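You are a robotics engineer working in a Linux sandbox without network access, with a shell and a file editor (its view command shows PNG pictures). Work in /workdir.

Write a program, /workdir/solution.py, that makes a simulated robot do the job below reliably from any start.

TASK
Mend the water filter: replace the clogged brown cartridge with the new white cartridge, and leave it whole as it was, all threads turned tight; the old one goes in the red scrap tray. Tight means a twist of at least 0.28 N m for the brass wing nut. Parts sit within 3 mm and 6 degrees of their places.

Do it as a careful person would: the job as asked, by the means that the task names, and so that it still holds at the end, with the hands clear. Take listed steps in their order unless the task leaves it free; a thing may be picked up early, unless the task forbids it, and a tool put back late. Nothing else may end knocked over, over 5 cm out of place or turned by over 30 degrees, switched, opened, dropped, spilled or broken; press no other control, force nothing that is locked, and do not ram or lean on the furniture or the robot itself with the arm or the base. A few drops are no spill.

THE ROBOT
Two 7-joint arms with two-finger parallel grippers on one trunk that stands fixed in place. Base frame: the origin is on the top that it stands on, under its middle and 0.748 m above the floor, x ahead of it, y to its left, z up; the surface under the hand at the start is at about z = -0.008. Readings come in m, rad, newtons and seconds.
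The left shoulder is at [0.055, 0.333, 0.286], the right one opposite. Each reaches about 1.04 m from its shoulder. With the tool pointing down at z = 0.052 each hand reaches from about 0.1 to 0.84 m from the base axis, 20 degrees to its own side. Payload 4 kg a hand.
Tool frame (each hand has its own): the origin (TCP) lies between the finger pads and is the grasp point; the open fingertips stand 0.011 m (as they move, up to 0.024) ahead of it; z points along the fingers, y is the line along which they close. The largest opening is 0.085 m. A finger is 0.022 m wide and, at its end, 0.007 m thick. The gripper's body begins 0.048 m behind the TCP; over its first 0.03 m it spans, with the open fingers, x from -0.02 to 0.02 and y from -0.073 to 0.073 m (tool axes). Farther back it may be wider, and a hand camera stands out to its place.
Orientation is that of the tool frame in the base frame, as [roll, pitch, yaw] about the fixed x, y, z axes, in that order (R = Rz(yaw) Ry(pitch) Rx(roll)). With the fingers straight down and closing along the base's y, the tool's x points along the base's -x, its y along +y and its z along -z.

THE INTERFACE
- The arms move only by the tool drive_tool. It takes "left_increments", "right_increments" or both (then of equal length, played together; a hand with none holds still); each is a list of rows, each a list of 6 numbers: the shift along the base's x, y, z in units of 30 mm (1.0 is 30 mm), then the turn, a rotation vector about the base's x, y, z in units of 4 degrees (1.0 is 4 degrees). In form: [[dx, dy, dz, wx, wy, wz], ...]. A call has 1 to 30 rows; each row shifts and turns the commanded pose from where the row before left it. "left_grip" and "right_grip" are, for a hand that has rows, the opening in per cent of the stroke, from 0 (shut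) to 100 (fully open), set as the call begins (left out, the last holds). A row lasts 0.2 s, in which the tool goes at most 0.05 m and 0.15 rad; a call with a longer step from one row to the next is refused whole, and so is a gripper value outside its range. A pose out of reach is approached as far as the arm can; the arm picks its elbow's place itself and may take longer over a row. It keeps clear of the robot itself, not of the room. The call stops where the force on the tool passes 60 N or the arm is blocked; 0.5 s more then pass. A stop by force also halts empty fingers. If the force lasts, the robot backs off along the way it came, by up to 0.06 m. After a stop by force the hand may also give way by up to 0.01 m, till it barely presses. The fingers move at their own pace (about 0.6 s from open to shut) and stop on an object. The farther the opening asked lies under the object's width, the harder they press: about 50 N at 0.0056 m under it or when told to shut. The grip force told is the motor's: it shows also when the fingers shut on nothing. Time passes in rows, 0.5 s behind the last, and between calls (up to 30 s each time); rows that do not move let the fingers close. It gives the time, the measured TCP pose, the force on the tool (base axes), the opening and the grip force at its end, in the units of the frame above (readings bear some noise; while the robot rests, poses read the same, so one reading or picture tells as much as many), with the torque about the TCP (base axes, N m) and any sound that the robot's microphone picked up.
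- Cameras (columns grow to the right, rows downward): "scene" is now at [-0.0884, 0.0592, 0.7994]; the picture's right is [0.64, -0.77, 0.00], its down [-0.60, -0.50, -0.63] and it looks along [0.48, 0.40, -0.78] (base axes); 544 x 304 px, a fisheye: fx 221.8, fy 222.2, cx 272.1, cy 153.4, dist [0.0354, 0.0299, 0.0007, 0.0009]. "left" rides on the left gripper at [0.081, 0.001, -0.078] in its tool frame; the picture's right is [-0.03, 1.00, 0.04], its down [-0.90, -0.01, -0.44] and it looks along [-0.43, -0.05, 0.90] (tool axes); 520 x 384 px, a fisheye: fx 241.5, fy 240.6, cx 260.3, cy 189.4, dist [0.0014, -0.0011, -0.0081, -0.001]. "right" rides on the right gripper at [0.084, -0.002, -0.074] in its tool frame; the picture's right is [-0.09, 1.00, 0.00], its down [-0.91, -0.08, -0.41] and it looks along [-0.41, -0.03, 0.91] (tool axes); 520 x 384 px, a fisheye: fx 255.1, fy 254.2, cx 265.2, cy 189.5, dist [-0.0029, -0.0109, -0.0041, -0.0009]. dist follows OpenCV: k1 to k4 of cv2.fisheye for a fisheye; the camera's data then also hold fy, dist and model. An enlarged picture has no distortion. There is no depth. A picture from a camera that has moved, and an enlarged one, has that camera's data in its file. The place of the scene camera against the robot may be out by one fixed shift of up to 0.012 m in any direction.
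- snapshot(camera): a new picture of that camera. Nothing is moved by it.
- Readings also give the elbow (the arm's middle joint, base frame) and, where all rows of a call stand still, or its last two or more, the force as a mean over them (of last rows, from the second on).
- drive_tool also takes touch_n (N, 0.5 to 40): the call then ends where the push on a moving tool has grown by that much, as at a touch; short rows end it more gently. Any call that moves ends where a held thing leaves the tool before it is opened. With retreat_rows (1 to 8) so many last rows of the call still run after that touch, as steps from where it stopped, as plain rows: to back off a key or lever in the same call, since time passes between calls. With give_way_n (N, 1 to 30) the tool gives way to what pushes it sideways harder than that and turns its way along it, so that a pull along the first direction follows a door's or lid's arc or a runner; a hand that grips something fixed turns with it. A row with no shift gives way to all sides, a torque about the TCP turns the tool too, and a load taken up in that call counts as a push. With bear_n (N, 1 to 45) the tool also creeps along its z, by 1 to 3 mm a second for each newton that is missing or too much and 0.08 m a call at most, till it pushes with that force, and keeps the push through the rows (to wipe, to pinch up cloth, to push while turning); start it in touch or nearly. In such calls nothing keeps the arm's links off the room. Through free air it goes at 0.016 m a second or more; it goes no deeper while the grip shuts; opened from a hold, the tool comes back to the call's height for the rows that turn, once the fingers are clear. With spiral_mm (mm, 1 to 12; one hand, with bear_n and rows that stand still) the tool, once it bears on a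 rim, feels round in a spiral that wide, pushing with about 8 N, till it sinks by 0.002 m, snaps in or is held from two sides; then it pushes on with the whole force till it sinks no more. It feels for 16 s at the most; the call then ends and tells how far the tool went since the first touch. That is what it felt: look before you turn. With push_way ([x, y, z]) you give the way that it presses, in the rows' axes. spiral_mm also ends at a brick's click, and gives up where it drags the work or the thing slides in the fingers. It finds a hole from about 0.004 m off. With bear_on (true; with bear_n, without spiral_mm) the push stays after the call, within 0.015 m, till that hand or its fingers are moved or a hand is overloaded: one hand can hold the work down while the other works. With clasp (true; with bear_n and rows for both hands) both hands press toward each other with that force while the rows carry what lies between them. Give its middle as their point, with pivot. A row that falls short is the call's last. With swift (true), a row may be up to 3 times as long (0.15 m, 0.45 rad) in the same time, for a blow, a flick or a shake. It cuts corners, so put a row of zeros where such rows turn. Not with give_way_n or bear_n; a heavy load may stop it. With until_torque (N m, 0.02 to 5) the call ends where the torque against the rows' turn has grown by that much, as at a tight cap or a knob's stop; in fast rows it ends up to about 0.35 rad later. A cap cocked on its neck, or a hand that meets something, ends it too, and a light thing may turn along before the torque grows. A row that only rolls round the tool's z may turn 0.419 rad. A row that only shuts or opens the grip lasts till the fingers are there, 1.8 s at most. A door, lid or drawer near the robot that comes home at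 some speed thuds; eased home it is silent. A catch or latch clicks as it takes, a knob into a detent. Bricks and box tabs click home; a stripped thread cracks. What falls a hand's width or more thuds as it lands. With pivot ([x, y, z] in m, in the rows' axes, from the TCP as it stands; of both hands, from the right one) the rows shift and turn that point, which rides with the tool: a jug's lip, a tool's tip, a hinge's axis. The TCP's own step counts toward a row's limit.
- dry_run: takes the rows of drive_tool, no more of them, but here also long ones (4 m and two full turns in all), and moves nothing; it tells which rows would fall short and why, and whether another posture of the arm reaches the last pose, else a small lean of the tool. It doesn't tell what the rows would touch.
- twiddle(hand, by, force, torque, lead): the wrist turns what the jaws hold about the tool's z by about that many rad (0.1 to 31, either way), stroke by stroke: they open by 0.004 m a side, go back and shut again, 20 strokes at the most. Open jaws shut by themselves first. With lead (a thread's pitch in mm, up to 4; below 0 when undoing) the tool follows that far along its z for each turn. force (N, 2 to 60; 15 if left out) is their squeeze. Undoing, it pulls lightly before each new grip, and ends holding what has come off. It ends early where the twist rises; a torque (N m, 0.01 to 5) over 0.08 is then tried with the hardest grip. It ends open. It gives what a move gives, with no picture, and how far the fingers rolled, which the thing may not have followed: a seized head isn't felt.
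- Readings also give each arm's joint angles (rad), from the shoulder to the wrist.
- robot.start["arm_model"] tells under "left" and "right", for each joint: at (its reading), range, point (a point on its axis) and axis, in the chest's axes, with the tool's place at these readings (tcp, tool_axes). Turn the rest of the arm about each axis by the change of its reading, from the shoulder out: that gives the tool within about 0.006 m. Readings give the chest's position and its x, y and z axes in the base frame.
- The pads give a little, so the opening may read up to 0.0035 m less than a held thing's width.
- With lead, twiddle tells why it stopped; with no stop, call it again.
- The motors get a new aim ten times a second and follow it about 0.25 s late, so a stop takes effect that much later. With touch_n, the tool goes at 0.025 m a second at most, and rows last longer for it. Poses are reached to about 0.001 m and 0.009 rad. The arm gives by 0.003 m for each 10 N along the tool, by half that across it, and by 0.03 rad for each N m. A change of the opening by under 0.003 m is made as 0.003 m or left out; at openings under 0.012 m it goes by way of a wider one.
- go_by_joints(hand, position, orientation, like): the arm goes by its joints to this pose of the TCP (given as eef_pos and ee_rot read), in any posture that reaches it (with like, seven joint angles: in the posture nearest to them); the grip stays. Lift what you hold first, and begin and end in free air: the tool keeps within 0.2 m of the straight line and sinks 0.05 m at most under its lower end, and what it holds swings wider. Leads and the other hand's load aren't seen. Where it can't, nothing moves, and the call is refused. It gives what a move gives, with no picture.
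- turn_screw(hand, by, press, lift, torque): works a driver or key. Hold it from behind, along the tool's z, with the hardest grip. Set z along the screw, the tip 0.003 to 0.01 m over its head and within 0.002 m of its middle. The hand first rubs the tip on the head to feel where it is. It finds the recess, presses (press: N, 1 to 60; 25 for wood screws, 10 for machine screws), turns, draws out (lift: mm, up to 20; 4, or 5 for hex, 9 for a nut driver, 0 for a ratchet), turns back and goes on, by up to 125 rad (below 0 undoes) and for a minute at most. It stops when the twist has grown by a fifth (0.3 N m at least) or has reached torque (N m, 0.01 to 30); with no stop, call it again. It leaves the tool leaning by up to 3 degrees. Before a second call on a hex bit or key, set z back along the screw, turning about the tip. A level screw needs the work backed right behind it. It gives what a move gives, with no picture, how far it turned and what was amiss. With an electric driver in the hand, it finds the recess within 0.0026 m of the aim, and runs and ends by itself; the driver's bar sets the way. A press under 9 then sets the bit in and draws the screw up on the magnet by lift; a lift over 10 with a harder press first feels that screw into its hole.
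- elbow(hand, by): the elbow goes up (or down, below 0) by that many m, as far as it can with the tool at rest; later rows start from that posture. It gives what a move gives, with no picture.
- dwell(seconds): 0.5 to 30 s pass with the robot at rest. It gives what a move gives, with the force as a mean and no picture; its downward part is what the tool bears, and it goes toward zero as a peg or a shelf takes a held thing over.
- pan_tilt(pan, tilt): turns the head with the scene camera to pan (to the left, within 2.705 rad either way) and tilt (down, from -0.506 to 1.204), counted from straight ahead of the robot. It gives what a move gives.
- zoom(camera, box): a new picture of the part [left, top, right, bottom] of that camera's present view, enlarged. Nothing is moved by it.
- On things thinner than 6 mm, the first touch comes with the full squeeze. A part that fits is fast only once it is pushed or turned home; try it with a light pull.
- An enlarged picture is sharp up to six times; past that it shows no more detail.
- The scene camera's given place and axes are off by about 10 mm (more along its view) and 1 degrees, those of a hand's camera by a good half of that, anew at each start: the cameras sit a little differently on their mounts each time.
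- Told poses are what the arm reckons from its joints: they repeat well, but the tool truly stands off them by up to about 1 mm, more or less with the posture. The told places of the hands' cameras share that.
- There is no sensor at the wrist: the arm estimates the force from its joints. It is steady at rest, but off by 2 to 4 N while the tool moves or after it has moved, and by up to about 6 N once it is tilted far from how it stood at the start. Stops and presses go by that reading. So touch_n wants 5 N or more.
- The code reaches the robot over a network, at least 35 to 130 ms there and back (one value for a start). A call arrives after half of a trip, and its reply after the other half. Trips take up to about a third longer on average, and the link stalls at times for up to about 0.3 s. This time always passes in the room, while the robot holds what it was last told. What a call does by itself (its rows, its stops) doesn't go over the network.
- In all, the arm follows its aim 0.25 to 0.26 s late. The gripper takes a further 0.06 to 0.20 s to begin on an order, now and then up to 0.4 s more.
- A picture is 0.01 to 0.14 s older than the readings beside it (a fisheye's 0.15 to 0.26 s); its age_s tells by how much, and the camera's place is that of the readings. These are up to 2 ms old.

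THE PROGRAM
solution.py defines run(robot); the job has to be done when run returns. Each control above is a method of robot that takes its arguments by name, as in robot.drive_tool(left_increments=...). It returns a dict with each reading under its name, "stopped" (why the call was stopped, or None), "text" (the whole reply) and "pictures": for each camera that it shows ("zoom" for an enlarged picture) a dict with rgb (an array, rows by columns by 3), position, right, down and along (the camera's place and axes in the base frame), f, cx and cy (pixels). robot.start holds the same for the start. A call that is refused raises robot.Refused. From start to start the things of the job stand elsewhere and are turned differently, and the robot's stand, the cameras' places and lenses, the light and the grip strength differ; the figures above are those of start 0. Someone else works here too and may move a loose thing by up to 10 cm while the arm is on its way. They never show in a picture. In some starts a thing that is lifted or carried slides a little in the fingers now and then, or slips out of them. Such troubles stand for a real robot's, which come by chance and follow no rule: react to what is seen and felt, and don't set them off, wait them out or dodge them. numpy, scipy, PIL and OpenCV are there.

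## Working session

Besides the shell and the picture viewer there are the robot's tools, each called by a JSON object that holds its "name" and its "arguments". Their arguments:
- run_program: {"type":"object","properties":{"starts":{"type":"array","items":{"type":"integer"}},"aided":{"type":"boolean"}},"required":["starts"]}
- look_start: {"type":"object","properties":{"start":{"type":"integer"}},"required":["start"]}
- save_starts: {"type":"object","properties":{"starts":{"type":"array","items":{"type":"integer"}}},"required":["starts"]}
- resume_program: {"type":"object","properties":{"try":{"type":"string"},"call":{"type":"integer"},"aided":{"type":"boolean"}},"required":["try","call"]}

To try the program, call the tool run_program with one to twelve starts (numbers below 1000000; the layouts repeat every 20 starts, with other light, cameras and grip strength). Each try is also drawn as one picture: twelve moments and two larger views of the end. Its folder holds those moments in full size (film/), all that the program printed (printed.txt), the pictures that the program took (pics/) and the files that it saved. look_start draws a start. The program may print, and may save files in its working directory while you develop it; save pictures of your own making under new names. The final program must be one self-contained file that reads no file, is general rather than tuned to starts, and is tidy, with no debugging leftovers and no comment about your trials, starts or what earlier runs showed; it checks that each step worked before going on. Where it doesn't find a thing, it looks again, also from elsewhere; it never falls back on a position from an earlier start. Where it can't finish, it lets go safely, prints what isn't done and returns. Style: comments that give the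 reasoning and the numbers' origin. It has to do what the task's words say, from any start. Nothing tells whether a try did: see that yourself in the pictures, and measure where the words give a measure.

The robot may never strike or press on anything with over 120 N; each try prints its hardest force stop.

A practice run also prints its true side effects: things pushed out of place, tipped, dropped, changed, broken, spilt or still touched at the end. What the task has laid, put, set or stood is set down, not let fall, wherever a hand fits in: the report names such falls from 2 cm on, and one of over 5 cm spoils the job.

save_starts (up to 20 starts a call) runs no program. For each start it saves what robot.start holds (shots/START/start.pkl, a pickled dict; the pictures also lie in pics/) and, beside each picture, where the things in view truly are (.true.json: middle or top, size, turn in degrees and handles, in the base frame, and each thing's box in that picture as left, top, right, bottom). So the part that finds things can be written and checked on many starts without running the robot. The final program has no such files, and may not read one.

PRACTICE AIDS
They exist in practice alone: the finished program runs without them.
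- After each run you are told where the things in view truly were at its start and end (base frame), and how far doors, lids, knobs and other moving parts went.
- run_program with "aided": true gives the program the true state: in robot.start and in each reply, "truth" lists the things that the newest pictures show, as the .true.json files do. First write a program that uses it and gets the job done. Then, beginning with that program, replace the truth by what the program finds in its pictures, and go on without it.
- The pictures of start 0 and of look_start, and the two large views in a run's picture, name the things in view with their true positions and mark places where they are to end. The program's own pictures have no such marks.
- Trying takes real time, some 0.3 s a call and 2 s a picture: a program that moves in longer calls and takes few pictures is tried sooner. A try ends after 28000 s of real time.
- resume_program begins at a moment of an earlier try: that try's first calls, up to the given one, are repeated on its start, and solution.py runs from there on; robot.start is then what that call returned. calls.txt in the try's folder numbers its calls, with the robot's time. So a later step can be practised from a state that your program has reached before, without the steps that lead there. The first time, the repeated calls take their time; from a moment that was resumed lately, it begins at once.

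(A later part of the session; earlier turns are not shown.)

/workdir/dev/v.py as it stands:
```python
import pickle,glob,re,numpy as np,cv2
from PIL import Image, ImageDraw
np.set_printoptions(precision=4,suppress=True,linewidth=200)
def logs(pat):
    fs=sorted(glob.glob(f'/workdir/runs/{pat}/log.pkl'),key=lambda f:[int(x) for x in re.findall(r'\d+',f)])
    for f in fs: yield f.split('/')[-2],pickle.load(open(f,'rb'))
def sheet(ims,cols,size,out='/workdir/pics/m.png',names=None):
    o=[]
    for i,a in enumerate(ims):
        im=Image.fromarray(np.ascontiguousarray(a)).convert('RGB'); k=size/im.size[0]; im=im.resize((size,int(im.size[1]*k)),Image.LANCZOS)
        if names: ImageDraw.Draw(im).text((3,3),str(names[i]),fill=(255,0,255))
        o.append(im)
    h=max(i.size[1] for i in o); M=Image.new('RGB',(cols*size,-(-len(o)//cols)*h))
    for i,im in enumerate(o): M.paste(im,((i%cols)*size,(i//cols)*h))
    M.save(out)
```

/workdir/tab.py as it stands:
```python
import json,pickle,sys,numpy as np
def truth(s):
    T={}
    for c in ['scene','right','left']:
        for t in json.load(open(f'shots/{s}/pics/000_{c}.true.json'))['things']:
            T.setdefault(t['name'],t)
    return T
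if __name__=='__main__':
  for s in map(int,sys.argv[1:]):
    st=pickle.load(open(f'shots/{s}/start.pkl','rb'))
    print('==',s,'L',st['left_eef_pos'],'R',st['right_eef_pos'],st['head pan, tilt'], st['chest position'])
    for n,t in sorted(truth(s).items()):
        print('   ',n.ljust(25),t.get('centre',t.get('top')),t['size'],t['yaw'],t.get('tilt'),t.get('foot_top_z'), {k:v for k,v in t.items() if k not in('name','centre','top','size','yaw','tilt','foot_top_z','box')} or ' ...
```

View /workdir/pics/m.png

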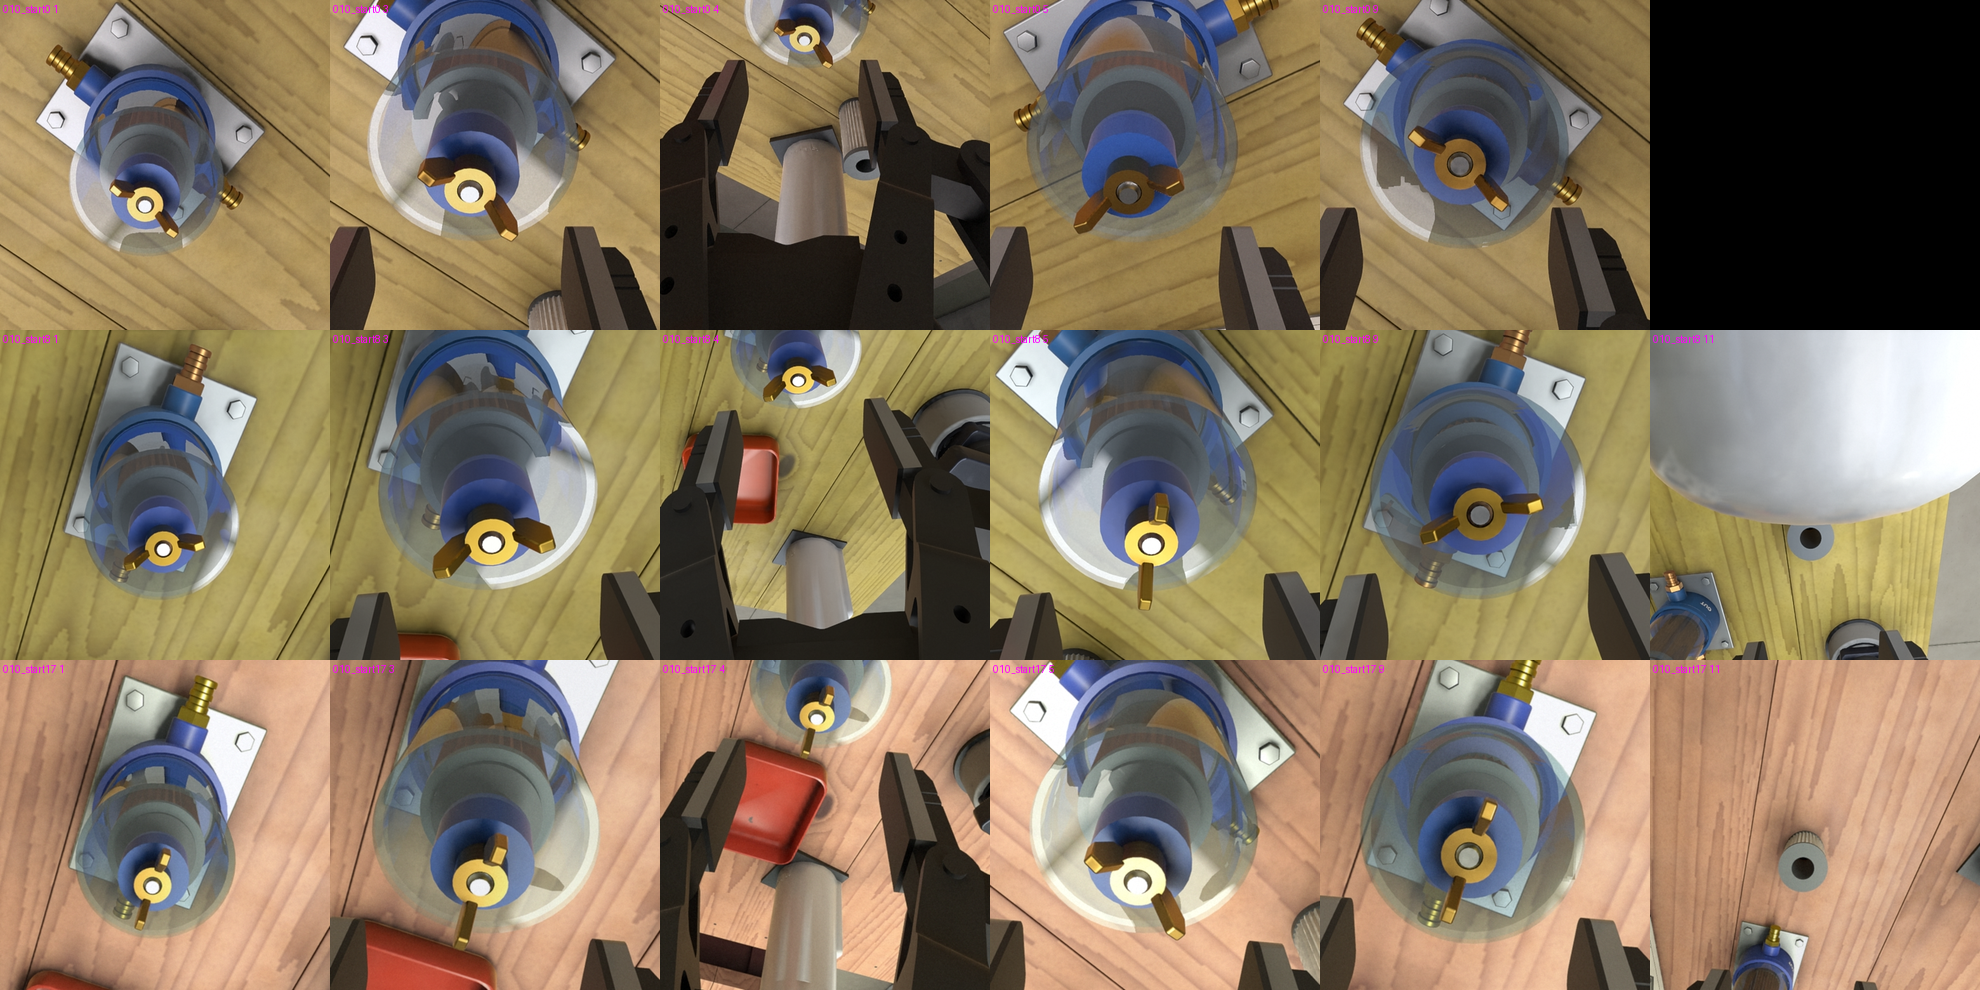

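```bash
cd /workdir && df -h . | tail -1 && python tab.py $(seq 0 19) | head -60; cat > dev/t.py <<'E'
from v import *
def project(p,P):
    d=P-p['position']; z=np.maximum(d@p['along'],1e-3)
    return np.stack([p['cx']+p['f']*(d@p['right'])/z,p['cy']+p['f']*(d@p['down'])/z],-1)
ims=[];n=[]
for name,L in logs('010_*'):
    p={k:(np.array(v) if isinstance(v,list) else v) for k,v in L['S'][1][1]['pictures']['zoom'].items()}
    X,Y=np.meshgrid(np.arange(1.0,-0.1,-.004),np.arange(.7,-.6,-.004),indexing='ij')
    uv=project(p,np.stack([X,Y,0*X],-1)).astype(np.float32)
    top=cv2.remap(p['rgb'],uv,None,cv2.INTER_LINEAR)
    c=L['T']['clear filter dome']['centre']
    lg=np.log(cv2.medianBlur(top,3).astype(np.float32)+8)
    ch=np.stack([lg[...,0]-lg[...,1],lg[...,1]-lg[...,2]],-1)
    near=np.hypot(X-c[0],Y-c[1])<.25
    m=np.median(ch[near],0); print(name,m,p['f'])
    d=np.linalg.norm(ch-m,axis=-1)/np.linalg.norm(m)
    ims+= [top,np.clip(d*255,0,255).astype(np.uint8)]; n+=[name,'']
sheet(ims,6,325,names=n)
E
cd dev && python t.py
```

```text
/dev/vda        252G  1.8G   80G   3% /
== 0 L [0.3204, 0.4392, 0.4276] R [0.3742, 0.0377, 0.3453] [0.691, 0.892] [0.0001, 0.0001, 0.2858]
    black sealing cap         [0.37, 0.236, 0.131] [0.043, 0.043, 0.024] -146.0 0 [0.119, 0.142] 
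    bore scrap                [0.589, 0.36, -0.004] [0.165, 0.123] -140.0 None None 
    brass wing nut            [0.37, 0.236, 0.18] [0.037, 0.017, 0.022] -146.0 0 [0.169, 0.19] 
    clear filter dome         [0.37, 0.236, 0.103] [0.08, 0.08, 0.132] -146.0 0 [0.036, 0.169] 
    clogged brown cartridge   [0.37, 0.236, 0.082] [0.053, 0.053, 0.09] -146.0 0 [0.036, 0.127] 
    leaflet                   [0.498, -0.083, 0.119] [0.4, 0.184, 0.253] -162.0 0 [-0.008, 0.245] 
    white cartridge           [0.13, 0.24, 0.037] [0.053, 0.053, 0.09] 86.0 0 [-0.008, 0.083] 
== 1 L [0.3663, 0.0872, 0.4175] R [0.3149, -0.2049, 0.4261] [-0.093, 1.012] [0.0, 0.0001, 0.2859]
    black sealing cap         [0.299, -0.041, 0.131] [0.043, 0.043, 0.024] -91.0 0 [0.119, 0.143] 
    bore scrap                [0.297, 0.209, -0.004] [0.147, 0.133] -87.0 None None 
    brass wing nut            [0.299, -0.041, 0.18] [0.038, 0.017, 0.022] -91.0 0 [0.169, 0.191] 
    clear filter dome         [0.299, -0.041, 0.102] [0.08, 0.08, 0.133] -91.0 0 [0.036, 0.169] 
    clogged brown cartridge   [0.299, -0.041, 0.081] [0.053, 0.053, 0.091] -91.0 0 [0.036, 0.127] 
    leaflet                   [0.579, -0.007, 0.124] [0.42, 0.193, 0.265] -105.0 0 [-0.008, 0.257] 
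    red scrap tray            [0.297, 0.209, 0.007] [0.153, 0.139, 0.03] -87.0 0 [-0.008, 0.022] 
    white cartridge           [0.292, -0.2, 0.037] [0.053, 0.053, 0.091] -159.0 0 [-0.008, 0.082] 
== 2 L [0.4289, 0.1644, 0.3604] R [0.3388, -0.1632, 0.474] [0.23, 0.817] [-0.0001, 0.0001, 0.2858]
    black sealing cap         [0.289, -0.019, 0.14] [0.047, 0.047, 0.026] -87.0 0 [0.127, 0.153] 
    bore scrap                [0.292, 0.235, -0.006] [0.15, 0.128] -80.0 None None 
    brass wing nut            [0.289, -0.019, 0.195] [0.04, 0.018, 0.023] -61.0 0 [0.183, 0.206] 
    clear filter dome         [0.289, -0.019, 0.11] [0.086, 0.086, 0.143] -87.0 0 [0.038, 0.181] 
    clogged brown cartridge   [0.289, -0.019, 0.087] [0.057, 0.057, 0.098] -87.0 0 [0.038, 0.136] 
    leaflet                   [0.504, 0.001, 0.127] [0.435, 0.199, 0.275] -95.0 0 [-0.01, 0.265] 
    red scrap tray            [0.292, 0.235, 0.006] [0.156, 0.135, 0.032] -80.0 0 [-0.01, 0.022] 
    white cartridge           [0.285, -0.23, 0.039] [0.057, 0.057, 0.098] -70.0 0 [-0.01, 0.088] 
== 3 L [0.3735, 0.0455, 0.4678] R [0.3076, -0.2161, 0.4801] [-0.443, 1.03] [-0.0001, -0.0, 0.2857]
    black sealing cap         [0.322, -0.114, 0.138] [0.045, 0.045, 0.025] -79.0 0 [0.126, 0.15] 
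    bore scrap                [0.267, 0.151, -0.002] [0.159, 0.122] -82.0 None None 
    brass wing nut            [0.322, -0.114, 0.19] [0.039, 0.017, 0.022] 180.0 0 [0.179, 0.201] 
    clear filter dome         [0.322, -0.114, 0.109] [0.083, 0.083, 0.138] -79.0 0 [0.04, 0.178] 
    clogged brown cartridge   [0.322, -0.114, 0.087] [0.055, 0.055, 0.094] -79.0 0 [0.04, 0.134] 
    white cartridge           [0.207, -0.174, 0.041] [0.055, 0.055, 0.094] 147.0 0 [-0.006, 0.088] 
== 4 L [0.4154, 0.5247, 0.3867] R [0.3763, 0.0074, 0.4079] [0.977, 1.201] [-0.0001, -0.0, 0.2858]
    black sealing cap         [0.336, 0.176, 0.123] [0.041, 0.041, 0.022] -138.0 0 [0.112, 0.134] 
    bore scrap                [0.521, 0.346, -0.003] [0.144, 0.117] -120.0 None None 
    brass wing nut            [0.336, 0.176, 0.169] [0.035, 0.016, 0.02] -138.0 0 [0.159, 0.179] 
    clear filter dome         [0.336, 0.176, 0.096] [0.075, 0.075, 0.125] -138.0 0 [0.034, 0.159] 
    clogged brown cartridge   [0.336, 0.176, 0.077] [0.05, 0.05, 0.085] -138.0 0 [0.034, 0.119] 
    leaflet                   [0.594, -0.025, 0.131] [0.438, 0.201, 0.277] -126.0 0 [-0.008, 0.269] 
    red scrap tray            [0.521, 0.346, 0.008] [0.149, 0.122, 0.032] -120.0 0 [-0.008, 0.024] 
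    white cartridge           [0.171, 0.064, 0.035] [0.05, 0.05, 0.085] 52.0 0 [-0.008, 0.078] 
== 5 L [0.3462, 0.149, 0.4093] R [0.3267, -0.1864, 0.3848] [-0.079, 1.126] [0.0001, -0.0, 0.2858]
    black sealing cap         [0.259, -0.026, 0.133] [0.043, 0.043, 0.024] -101.0 0 [0.121, 0.144] 
    bore scrap                [0.327, 0.232, -0.002] [0.149, 0.134] -84.0 None None 
    brass wing nut            [0.259, -0.026, 0.182] [0.037, 0.017, 0.022] -101.0 0 [0.171, 0.192] 
    clear filter dome         [0.259, -0.026, 0.105] [0.079, 0.079, 0.132] -101.0 0 [0.038, 0.171] 
    clogged brown cartridge   [0.259, -0.026, 0.084] [0.053, 0.053, 0.09] -101.0 0 [0.038, 0.129] 
    leaflet                   [0.564, -0.125, 0.125] [0.414, 0.19, 0.262] -92.0 0 [-0.006, 0.256] 
    red scrap tray            [0.327, 0.232, 0.009] [0.155, 0.14, 0.029] -84.0 0 [-0.006, 0.023] 
    white cartridge           [0.184, -0.228, 0.039] [0.053, 0.053, 0.09] -156.0 0 [-0.006, 0.085] 
== 6 L [0.3695, 0.2739, 0.3803] R [0.3691, -0.07, 0.3507] [0.661, 1.028] [0.0001, -0.0, 0.2857]
    black sealing cap         [0.503, 0.077, 0.135] [0.044, 0.044, 0.024] -177.0 0 [0.123, 0.147] 
    bore scrap                [0.753, 0.087, -0.002] [0.145, 0.124] 165.0 None None 
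    brass wing nut            [0.503, 0.077, 0.186] [0.038, 0.017, 0.022] -41.0 0 [0.175, 0.197] 
    clear filter dome         [0.503, 0.077, 0.106] [0.081, 0.081, 0.135] -177.0 0 [0.039, 0.174] 
    clogged brown cartridge   [0.503, 0.077, 0.085] [0.054, 0.054, 0.092] -177.0 0 [0.039, 0.131] 
    leaflet                   [0.431, -0.188, 0.123] [0.408, 0.187, 0.258] -167.0 0 [-0.006, 0.252] 
    white cartridge           [0.416, 0.196, 0.04] [0.054, 0.054, 0.092] -158.0 0 [-0.006, 0.086] 
== 7 L [0.3618, 0.103, 0.4246] R [0.3029, -0.2225, 0.4627] [0.602, 1.201] [0.0, 0.0, 0.2858]
010_start0 [0.1866 0.4651] 280.3
010_start2 [0.1001 0.4174] 282.8
010_start4 [0.1238 0.2593] 324.5
010_start6 [0.149  0.1789] 281.5
010_start7 [0.2877 0.261 ] 295.8
010_start8 [0.0859 0.5596] 333.8
010_start11 [0.2624 0.452 ] 283.9
010_start13 [0.1384 0.2097] 324.9
010_start14 [0.2648 0.3225] 340.6
010_start16 [0.0902 0.3998] 294.3
010_start17 [0.2587 0.2441] 314.0
010_start19 [0.3549 0.2014] 326.7
```

View /workdir/pics/m.png

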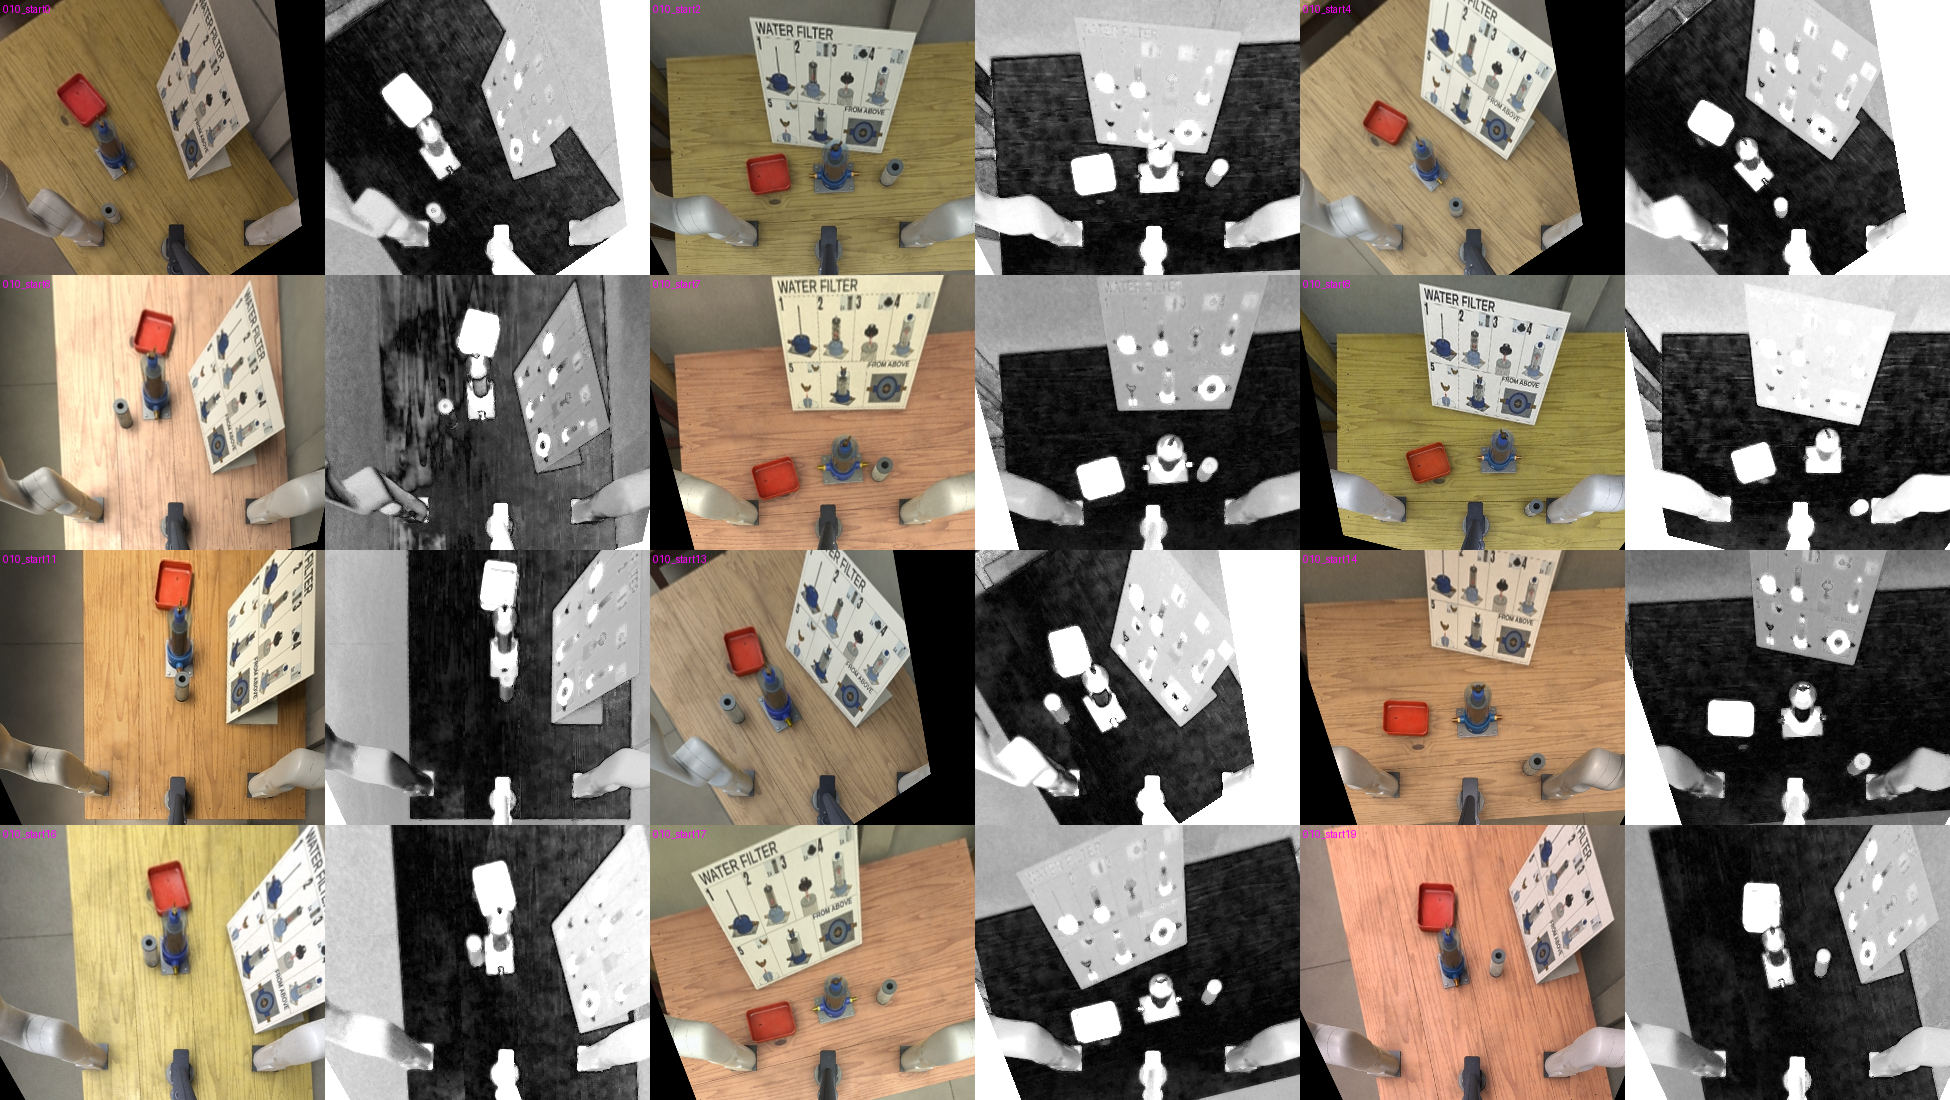

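```bash
cd /workdir
mkdir -p src && cat > dev/t.py <<'E'
from v import *
name,L=next(logs('010_*'))
r=L['log'][4][1]; print({k:v for k,v in r['pictures']['zoom'].items() if k!='rgb'}); h=L['h']
print(r[h+'_eef_pos'],r[h+'_ee_rot'],r[h+'_gripper_width'])
print({k:v for k,v in L['start']['pictures'][h].items() if k!='rgb'})
a=r['pictures']['zoom']['rgb']
ims=[a[60:330,0:270],a[60:330,250:520]]
a=L['log'][2][1]['pictures']['zoom']['rgb']; ims.append(a)
a=L['log'][3][1]['pictures']['zoom']['rgb']; ims.append(a[170:390,110:330])
a=L['log'][10][1]['pictures']['zoom']['rgb']; ims.append(a[150:400,100:350]); ims.append(a)
sheet(ims,3,600)
E
cd dev && python t.py; ls ../runs/010_start0 ../runs/010_start0/pics | head -50
```

```text
{'position': array([0.4474, 0.2122, 0.3124]), 'right': array([-0.316 , -0.9481, -0.0365]), 'down': array([-0.86  ,  0.2699,  0.433 ]), 'along': array([-0.4007,  0.1681, -0.9006]), 'f': 455.0, 'cx': 230.1, 'cy': 31.2, 'age_s': 0.226}
[0.3698, 0.2354, 0.2336] [3.138, -0.002, -0.293] 0.0504
{'position': array([0.2392, 0.4392, 0.506 ]), 'right': array([ 0.0287,  0.9989, -0.0374]), 'down': array([ 0.9004, -0.0096,  0.4349]), 'along': array([ 0.4341, -0.0462, -0.8997]), 'f': 241.5, 'cx': 260.3, 'cy': 189.4, 'fy': 240.6, 'dist': array([ 0.0014, -0.0011, -0.0081, -0.001 ]), 'model': 'fisheye', 'age_s': 0.246}
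../runs/010_start0:
calls.txt
film
film.png
log.pkl
pics
printed.txt
solution.py

../runs/010_start0/pics:
000_left.json
000_left.png
000_right.json
000_right.png
000_scene.json
000_scene.png
006_scene.json
006_scene.png
007_zoom.json
007_zoom.png
011_left.json
011_left.png
012_zoom.json
012_zoom.png
013_zoom.json
013_zoom.png
015_zoom.json
015_zoom.png
016_zoom.json
016_zoom.png
019_zoom.json
019_zoom.png
020_zoom.json
020_zoom.png
024_zoom.json
024_zoom.png
025_zoom.json
025_zoom.png
027_zoom.json
027_zoom.png
030_zoom.json
030_zoom.png
```

View /workdir/pics/m.png

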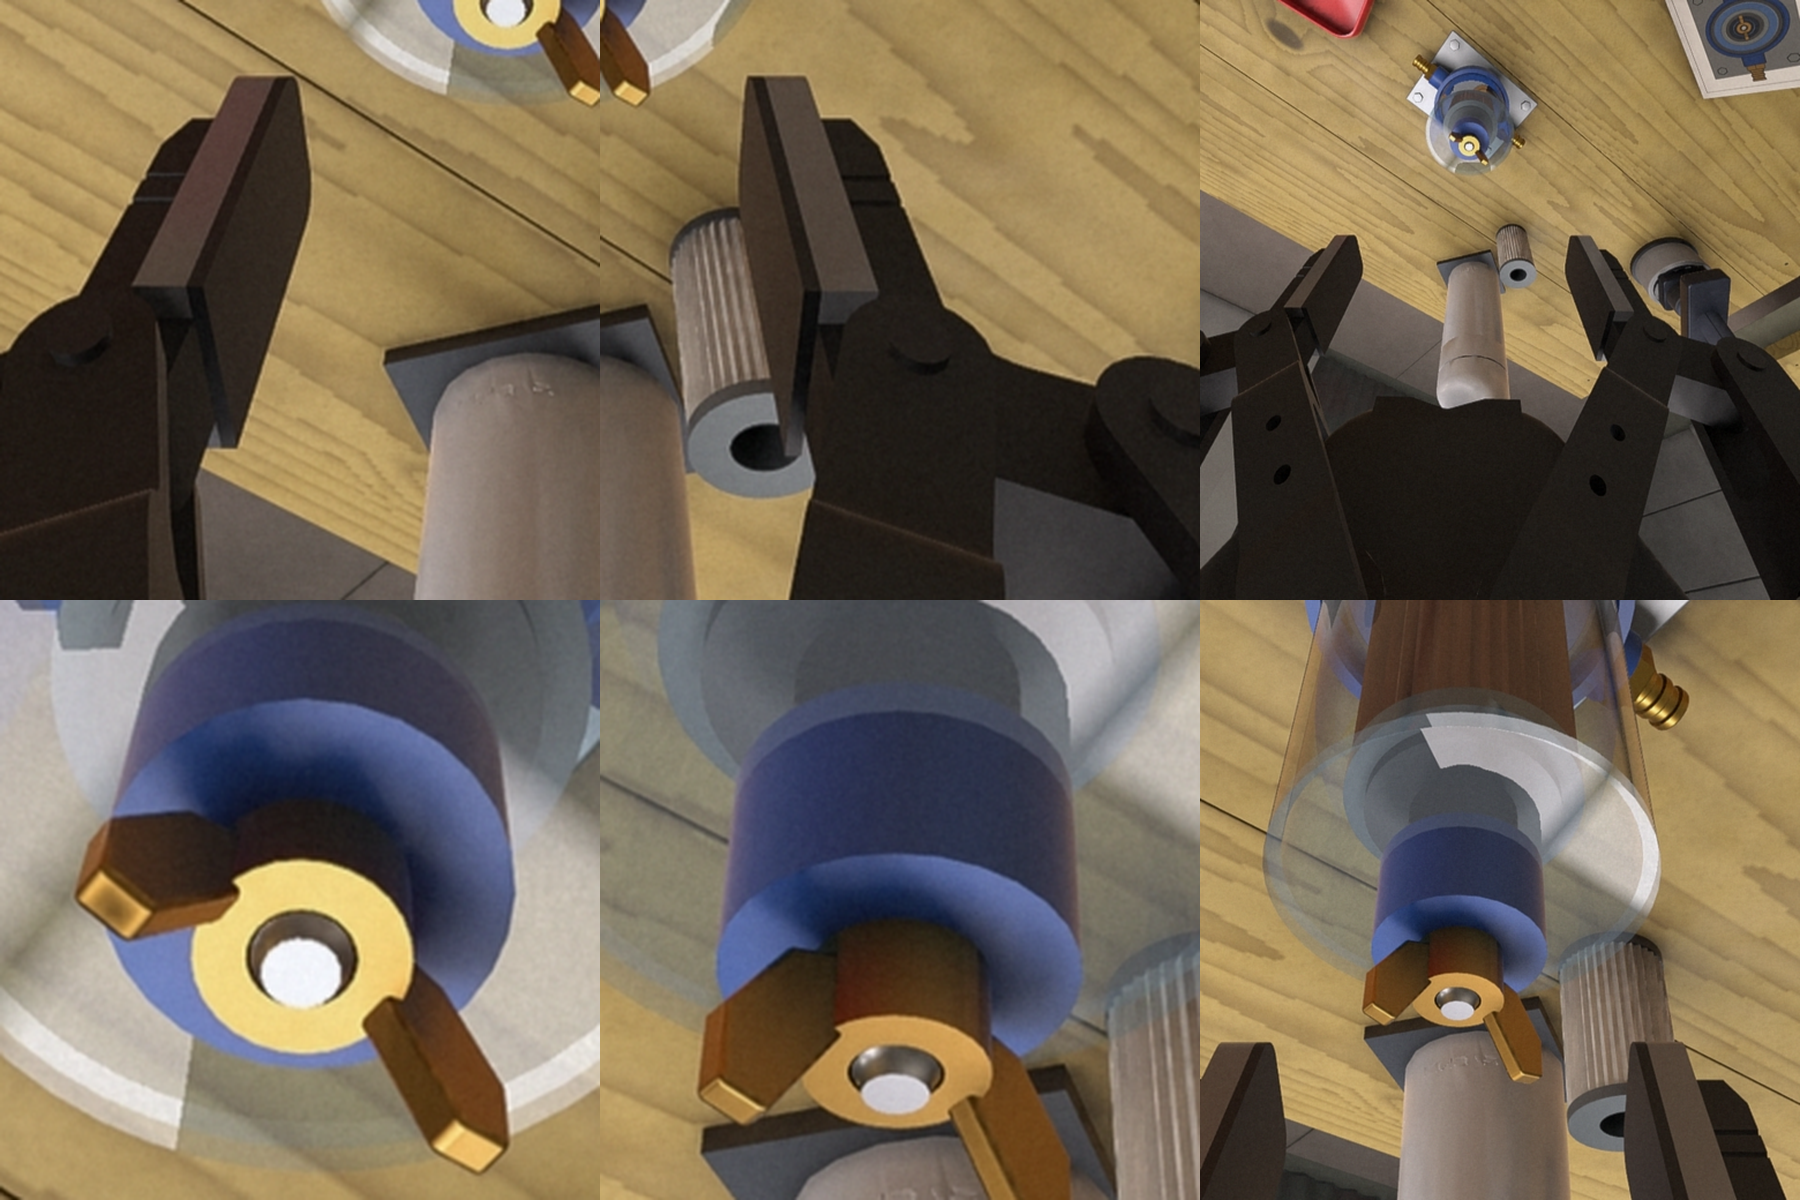

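```bash
cd /workdir && cat > src/p0_head.py <<'E'
"""Replace the cartridge of the water filter."""
import math
from collections import namedtuple

import cv2
import numpy as np
from scipy.spatial.transform import Rotation

UP = np.array([0.0, 0.0, 1.0])


class Mishap(Exception):
    """A step did not give the result that it should."""


def turn(vector):
    """The rotation matrix of a rotation vector."""
    return cv2.Rodrigues(np.asarray(vector, float))[0]


def turn_between(start, end):
    """The rotation vector, in base axes, that takes one orientation to another."""
    return Rotation.from_matrix(end @ start.T).as_rotvec()


def at(place, height):
    return np.array([place[0], place[1], height])


def apart(a, b):
    """Distance seen from above."""
    return np.linalg.norm(np.asarray(a)[..., :2] - np.asarray(b)[..., :2], axis=-1)


def bearing(vector):
    return math.atan2(vector[1], vector[0])


def heading(angle):
    return np.array([math.cos(angle), math.sin(angle), 0.0])


def wrap(angle, period=2 * math.pi):
    return (angle + period / 2) % period - period / 2


class Pose(namedtuple("Pose", "p R scale", defaults=(np.eye(3), 1.0))):
    """Place, orientation and size factor of a thing or a tool."""

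    def to_base(self, points):
        return self.p + self.scale * np.asarray(points) @ self.R.T

    def to_own(self, points):
        return (np.asarray(points) - self.p) @ self.R / self.scale

    def nudged(self, step):
        """Shifted along the base axes, turned about its own and resized (3 + 3 + 1 numbers)."""
        return Pose(self.p + step[:3], self.R @ turn(step[3:6]), self.scale + step[6])


def fingertip(width):
    """How far the fingertips stand ahead of the TCP: they swing on 57.5 mm links,
    which gives the stated 11 mm when open and 24 mm when shut."""
    return math.sqrt(0.0575 ** 2 - (width / 2 - 0.0057) ** 2) - 0.033


E
cat > src/p1_vision.py <<'E'
# ---------------------------------------------------------------- shapes

class Shape:
    """The edges of a turned part, with z along its axis and the origin in its foot.

    drums: (radius, foot, top) of the solid cylinders, which have outlines and hide things;
    rings: (radius, height) of the round edges; wing: corners (x, z) of a wing plate.
    The numbers are given in mm and kept in m.
    """
    WING_HALF = 0.0018

    def __init__(self, drums, rings, wing=()):
        self.drums = np.reshape(drums, (-1, 3)) / 1000
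        self.rings = np.reshape(rings, (-1, 2)) / 1000
        self.wing = np.reshape(wing, (-1, 2)) / 1000

    def edges(self, eye):
        """Points on all edges and outlines for an eye at this place, and their directions."""
        points, ways = [], []
        for radius, height in self.rings:
            a = np.linspace(0, 2 * math.pi, int(np.clip(radius * 4000, 24, 64)), endpoint=False)
            points.append(np.c_[radius * np.cos(a), radius * np.sin(a), np.full_like(a, height)])
            ways.append(np.c_[-np.sin(a), np.cos(a), np.zeros_like(a)])
        lines = []
        for radius, foot, top in self.drums:
            if math.hypot(*eye[:2]) > 1.2 * radius:
                graze = math.acos(radius / math.hypot(*eye[:2]))
                for side in (graze, -graze):
                    spot = radius * heading(bearing(eye) + side)
                    lines.append((at(spot, foot), at(spot, top)))
        for side in (1, -1):
            near, far = ([np.array([side * x, y, z]) for x, z in self.wing]
                         for y in (self.WING_HALF, -self.WING_HALF))
            lines += [*zip(near, near[1:]), *zip(far, far[1:]), *zip(near[1:-1], far[1:-1])]
        for a, b in lines:
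            length = np.linalg.norm(b - a)
            count = int(np.clip(length * 700, 2, 20))
            points.append(a + np.outer((np.arange(count) + 0.5) / count, b - a))
            ways.append(np.tile((b - a) / length, (count, 1)))
        return np.vstack(points), np.vstack(ways)

    def contains(self, points, skin=0.0002):
        x, y, z = np.moveaxis(points, -1, 0)
        radial = np.hypot(x, y)
        inside = np.zeros(x.shape, bool)
        if len(self.wing):
            inside = np.abs(y) < self.WING_HALF - skin
            for a, b in zip(self.wing, np.roll(self.wing, -1, axis=0)):
                dx, dz = (b - a) / np.linalg.norm(b - a)
                inside &= dx * (z - a[1]) - dz * (np.abs(x) - a[0]) > skin
        for radius, foot, top in self.drums:
            inside |= (radial < radius - skin) & (z > foot + skin) & (z < top - skin)
        return inside

    def visible_edges(self, pose, view):
        """The edges that neither the part itself nor the hand hides, found by walking to the eye."""
        eye = pose.to_own(view.eye)
        points, ways = self.edges(eye)
        rays = (eye - points) / np.linalg.norm(eye - points, axis=1, keepdims=True)
        walk = points + np.geomspace(0.0005, 0.1, 30)[:, None, None] * rays
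        seen = ~self.contains(walk).any(axis=0) & view.shows(pose.to_base(points))
        return points[seen], ways[seen]


# ---------------------------------------------------------------- pictures

def sample(image, pixels):
    """The image's values at an array of (column, row) places, two-dimensional itself."""
    return cv2.remap(image, pixels.astype(np.float32), None, cv2.INTER_LINEAR)


class View:
    """An enlarged (so undistorted) picture with its camera, and the hand that it rides on."""

    def __init__(self, picture, tool=None, width=None):
        self.rgb = np.asarray(picture["rgb"], np.float32)
        self.focal = picture["f"]
        self.centre = np.array([picture["cx"], picture["cy"]])
        self.told = Pose(np.array(picture["position"]),
                         np.column_stack([picture[k] for k in ("right", "down", "along")]))
        self.tool, self.width = tool, width
        self.error = np.zeros(6)

    def camera(self, step=0.0):
        """The told camera, put right by the error of its mount (shift and turn in its own axes)."""
        error = self.error + step
        return Pose(self.told.to_base(error[:3]), self.told.R @ turn(error[3:]))

    @property
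    def eye(self):
        return self.camera().p

    def project(self, points, step=0.0):
        own = self.camera(step).to_own(points)
        return self.centre + self.focal * own[..., :2] / np.maximum(own[..., 2:], 0.001)

    def normals(self, points, ways):
        """Unit vectors in the picture across edges that run through the points."""
        along = self.project(points + 0.0001 * ways) - self.project(points)
        return along[..., ::-1] * [1, -1] / (np.linalg.norm(along, axis=-1, keepdims=True) + 1e-12)

    def pixel_size(self, point):
        return self.camera().to_own(point)[2] / self.focal

    def shows(self, points):
        """Which points lie in the picture and not behind the camera's own fingers or palm."""
        pixels = self.project(points)
        shown = ((pixels > 4) & (pixels < np.array(self.rgb.shape[1::-1]) - 5)).all(axis=-1)
        if self.tool is None:
            return shown
        eye, own = self.tool.to_own(self.eye), self.tool.to_own(points)
        tip, pad = fingertip(self.width), self.width / 2
        # The line of sight is tested where it crosses planes through the hand's thickness.
        for x in (-0.019, -0.011, -0.005, 0.0, 0.005, 0.011, 0.019):
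            share = (eye[0] - x) / np.maximum(eye[0] - own[..., :1], 1e-6)
            _, y, z = np.moveaxis(eye + share * (own - eye), -1, 0)
            y = np.abs(y)
            hand = (z < -0.046) | (z < tip - 0.04) & (y > pad)
            if abs(x) < 0.012:
                hand |= (z < tip + 0.001) & (y > pad - 0.001) & (y < pad + 0.009 + 0.6 * (tip - z))
            shown &= ~(hand & (share[..., 0] < 1))
        return shown


# ---------------------------------------------------------------- fitting shapes to pictures

# Model points (own frame), the edge pixels found for them, the normals there, how well each counts.
Match = namedtuple("Match", "view points pixels normals weights")
FAINT = 3.0  # grey levels a pixel: an edge this weak is hardly told from grain and counts half


def match_edges(view, pose, points, ways, reach):
    """For each model point, the likeliest edge within about `reach` pixels across its line."""
    places = pose.to_base(points)
    pixels, normals = view.project(places), view.normals(places, ways @ pose.R.T)
    offsets = np.arange(-math.ceil(2 * reach) - 3, math.ceil(2 * reach) + 4)
    strip = pixels[:, None] + offsets[:, None] * normals[:, None]
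    along = (normals[:, ::-1] * [1, -1])[:, None]
    # Averaging along the edge calms the grain and blurs edges that run another way.
    colours = np.array([sample(view.rgb, strip + k * along) for k in (-3, -1.5, 0, 1.5, 3)])
    across = np.linalg.norm(np.gradient(colours.mean(axis=0), axis=1), axis=2)
    askew = np.linalg.norm(colours[3:].mean(axis=0) - colours[:2].mean(axis=0), axis=2) / 4.5
    before, here, after = across[:, :-2], across[:, 1:-1], across[:, 2:]
    strength = np.maximum(here - 1.5 * askew[:, 1:-1], 0) * ((here >= before) & (here > after))
    nearness = np.exp(-0.5 * (offsets[1:-1] / reach) ** 2)
    best = np.arange(len(points)), np.argmax(np.sqrt(strength) * nearness, axis=1)
    peak = 0.5 * (after[best] - before[best]) / np.maximum(2 * here[best] - before[best] - after[best], 1e-6)
    found = pixels + (offsets[1:-1][best[1]] + np.clip(peak, -1, 1))[:, None] * normals
    return Match(view, points, found, normals, strength[best] ** 2 / (strength[best] ** 2 + FAINT ** 2))


def misses(match, pose, camera_step=0.0):
    gap = match.view.project(pose.to_base(match.points), camera_step) - match.pixels
    return (gap * match.normals).sum(axis=1)


def solve(errors, weights, slack, step, reach):
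    """Robust least squares. `slack` tells how far each number may be off zero; 0 holds it there."""
    free = np.flatnonzero(slack)
    step = step.copy()
    for _ in range(3):
        now = errors(step)
        slope = np.column_stack([(errors(step + 1e-3 * slack[k] * np.eye(len(step))[k]) - now) / 1e-3
                                 for k in free])
        weighted = slope.T * weights / (1 + (now / reach) ** 2) / reach ** 2
        step[free] -= slack[free] * np.linalg.solve(weighted @ slope + np.eye(len(free)),
                                                    weighted @ now + step[free] / slack[free])
    return step


def slack(across=0.005, height=0.0, tilt=0.0, yaw=0.0, size=0.0):
    return np.array([across, across, height, tilt, tilt, yaw, size])


def fit(shape, guess, views, freedom, reaches=(6, 4, 2.5, 1.5, 1.5)):
    """The pose near the guess that lays the shape's edges on the pictures' edges,
    and the share of its visible edges that then lie on one."""
    step = np.zeros(7)
    for reach in reaches:
        pose = guess.nudged(step)
        edges = [(view, *shape.visible_edges(pose, view)) for view in views]
        matches = [match_edges(view, pose, points, ways, reach) for view, points, ways in edges
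                   if len(points) > 15]
        if not matches:
            return guess, 0.0
        weights = np.concatenate([m.weights for m in matches])

        def errors(trial):
            return np.concatenate([misses(m, guess.nudged(trial)) for m in matches])

        step = solve(errors, weights, freedom, step, reach / 2)
    return guess.nudged(step), float(np.mean(weights * (np.abs(errors(step)) < 1.2)))


def candidates(shape, guess, view, span, count=5):
    """The best places for the shape within `span` of the guess, at the guess's height.

    Each model point scores +1 on an edge of its own direction and -1 on one across it,
    so that wood grain and clutter average out."""
    cell = max(2 * view.pixel_size(guess.p), span / 100)
    smooth = cv2.GaussianBlur(view.rgb, (0, 0), 1.0)
    gy, gx = np.gradient(smooth, axis=(0, 1))
    xx, xy, yy = (gx * gx).sum(axis=2), (gx * gy).sum(axis=2), (gy * gy).sum(axis=2)
    field = cv2.GaussianBlur(np.dstack([xx - yy, 2 * xy]) / (xx + yy + (2 * FAINT) ** 2)[..., None], (0, 0), 1.0)
    steps = np.arange(-span, span + cell, cell)
    shifts = np.dstack([*np.meshgrid(steps, steps), np.zeros((len(steps),) * 2)])
    score = np.zeros(shifts.shape[:2])
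    # Outlines change with the line of sight, so they are worked out anew for each tile.
    tiles = np.array_split(np.arange(len(steps)), math.ceil(2 * span / (0.3 * (view.eye - guess.p)[2])))
    for tile in (np.ix_(rows, columns) for rows in tiles for columns in tiles):
        middle = shifts[tile].mean(axis=(0, 1))
        points, ways = shape.own_edges(guess.to_own(view.eye - middle))
        points = guess.to_base(points)[::2]
        for point, (nx, ny) in zip(points, view.normals(points + middle, ways[::2] @ guess.R.T)):
            score[tile] += sample(field, view.project(point + shifts[tile])) @ [nx * nx - ny * ny, 2 * nx * ny] / len(points)
    peaks = np.argwhere(score >= cv2.dilate(score, np.ones((7, 7))))
    peaks = sorted(map(tuple, peaks), key=lambda k: -score[k])[:count]
    return [guess._replace(p=guess.p + shifts[k]) for k in peaks]


E
python - <<'E'
import re
s=open('/workdir/src/p1_vision.py').read()
old=s[s.index("    def visible_edges"):s.index("# ---------------------------------------------------------------- pictures")]
new='''    def own_edges(self, eye):
        """The edges that the part doesn't hide itself, found by walking from each to the eye."""
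        points, ways = self.edges(eye)
        rays = (eye - points) / np.linalg.norm(eye - points, axis=1, keepdims=True)
        seen = ~self.contains(points + np.geomspace(0.0005, 0.1, 30)[:, None, None] * rays).any(axis=0)
        return points[seen], ways[seen]

    def visible_edges(self, pose, view):
        points, ways = self.own_edges(pose.to_own(view.eye))
        seen = view.shows(pose.to_base(points))
        return points[seen], ways[seen]


'''
open('/workdir/src/p1_vision.py','w').write(s.replace(old,new))
E
cat >> dev/v.py <<'E'
def load(*parts):
    import sys
    g=sys._getframe(1).f_globals
    for f in sorted(glob.glob('/workdir/src/p*.py')):
        if not parts or int(f.split('/')[-1][1]) in parts: exec(compile(open(f).read(),f,'exec'),g)
def draw(view,items,crop=None,k=2):
    im=cv2.resize(np.clip(view.rgb,0,255).astype(np.uint8),None,fx=k,fy=k,interpolation=cv2.INTER_CUBIC); allp=[]
    for P in items:
        uv=(view.project(P)+.5)*k-.5; allp.append(uv)
        for u in uv:
            if np.abs(u).max()<1e4: cv2.circle(im,(int(u[0]*16),int(u[1]*16)),16,(0,255,0),-1,cv2.LINE_AA,4)
    if crop and len(np.vstack(allp)):
        a=np.vstack(allp); c=(a.min(0)+a.max(0))/2; h=int(min((a.max(0)-a.min(0)).max()/2*crop+4,im.shape[0]//2)); c=np.clip(c,h,im.shape[0]-h).astype(int)
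        im=im[c[1]-h:c[1]+h,c[0]-h:c[0]+h]
    return im
def vis(shape,pose,view): return pose.to_base(shape.visible_edges(pose,view)[0])
E
cat > dev/t.py <<'E'
from v import *
import time
load(0,1)
TOP=Shape([(17,-17,0),(8.5,0,11)],[(17,0),(8.5,11),(4.1,11)])
ims=[];n=[]
for name,L in list(logs('010_*'))[:12:3]:
    h=L['h']; d=L['T']['clear filter dome']; g=Pose(at(d['centre'],d['foot_top_z'][1]),np.eye(3),d['size'][2]/.135)
    for k in (1,3,5,7,9,10):
        r=L['log'][k][1]; v=View(r['pictures']['zoom'],Pose(np.array(r[h+'_eef_pos']),Rotation.from_euler('xyz',r[h+'_ee_rot']).as_matrix()),r[h+'_gripper_width'])
        t=time.time(); c=candidates(TOP,g,v,.03,3); t1=time.time()
        fs=[fit(TOP,x,[v],slack(.005,.005)) for x in c]; p,q=max(fs,key=lambda a:a[1])
        print(name,k,np.round((p.p-g.p)*1000,1),[round(f[1],2) for f in fs],round(t1-t,2),round(time.time()-t1,2))
        ims.append(draw(v,[vis(TOP,p,v)],1.4)); n.append(name)
sheet(ims,6,320,names=n)
E
cd dev && python t.py
```

```text
010_start0 1 [ 5.5  6.9 -5.9] [0.81, 0.29, 0.2] 0.07 0.04
010_start0 3 [ 5.1  6.6 -5.7] [0.81, 0.32, 0.18] 0.14 0.04
010_start0 5 [-7.9  1.3 -6.2] [0.78, 0.21, 0.27] 0.21 0.03
010_start0 7 [ 4.4 -7.7 -6. ] [0.81, 0.18, 0.18] 0.12 0.03
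010_start0 9 [ 6.2  6.1 -4.9] [0.78, 0.13, 0.17] 0.11 0.03
010_start0 10 [ 2.1  7.5 -6.8] [0.72, 0.72, 0.32] 0.13 0.03
010_start6 1 [ 3.8 -0.6 -6.6] [0.74, 0.23, 0.2] 0.09 0.03
010_start6 3 [ 3.8 -0.9 -6.5] [0.65, 0.21, 0.27] 0.13 0.03
010_start6 5 [-1.7  4.  -6.8] [0.63, 0.17, 0.18] 0.13 0.03
010_start6 7 [-3.2 -4.3 -4.2] [0.56, 0.25, 0.3] 0.13 0.03
010_start6 9 [ 5.5 -1.5 -5.1] [0.82, 0.18, 0.17] 0.13 0.03
010_start6 10 [ 8.  -1.8 -1.5] [0.42, 0.26, 0.22] 0.13 0.03
010_start11 1 [-1.3  7.8  1.3] [0.81, 0.24, 0.21] 0.09 0.03
010_start11 3 [-0.7  7.8  1.3] [0.81, 0.23, 0.17] 0.14 0.03
010_start11 5 [-9.2 -3.3  1.4] [0.68, 0.23, 0.27] 0.15 0.03
010_start11 7 [ 6.  -4.7  0.8] [0.77, 0.23, 0.22] 0.15 0.04
010_start11 9 [-0.3  8.1 -0.8] [0.84, 0.17, 0.24] 0.14 0.03
010_start11 10 [-0.6  7.4  2.4] [0.71, 0.31, 0.24] 0.15 0.03
010_start16 1 [-3.5 -3.3 -7. ] [0.86, 0.29, 0.28] 0.09 0.04
010_start16 3 [-4.3 -3.  -6.6] [0.84, 0.25, 0.26] 0.16 0.03
010_start16 5 [ 3.9 -3.5 -6.2] [0.78, 0.26, 0.17] 0.13 0.03
010_start16 7 [-0.7  4.5 -6.5] [0.85, 0.24, 0.21] 0.14 0.03
010_start16 9 [-2.6 -4.2 -6.8] [0.82, 0.22, 0.3] 0.13 0.03
010_start16 10 [-6.1 -1.1 -5. ] [0.73, 0.31, 0.31] 0.12 0.03
```

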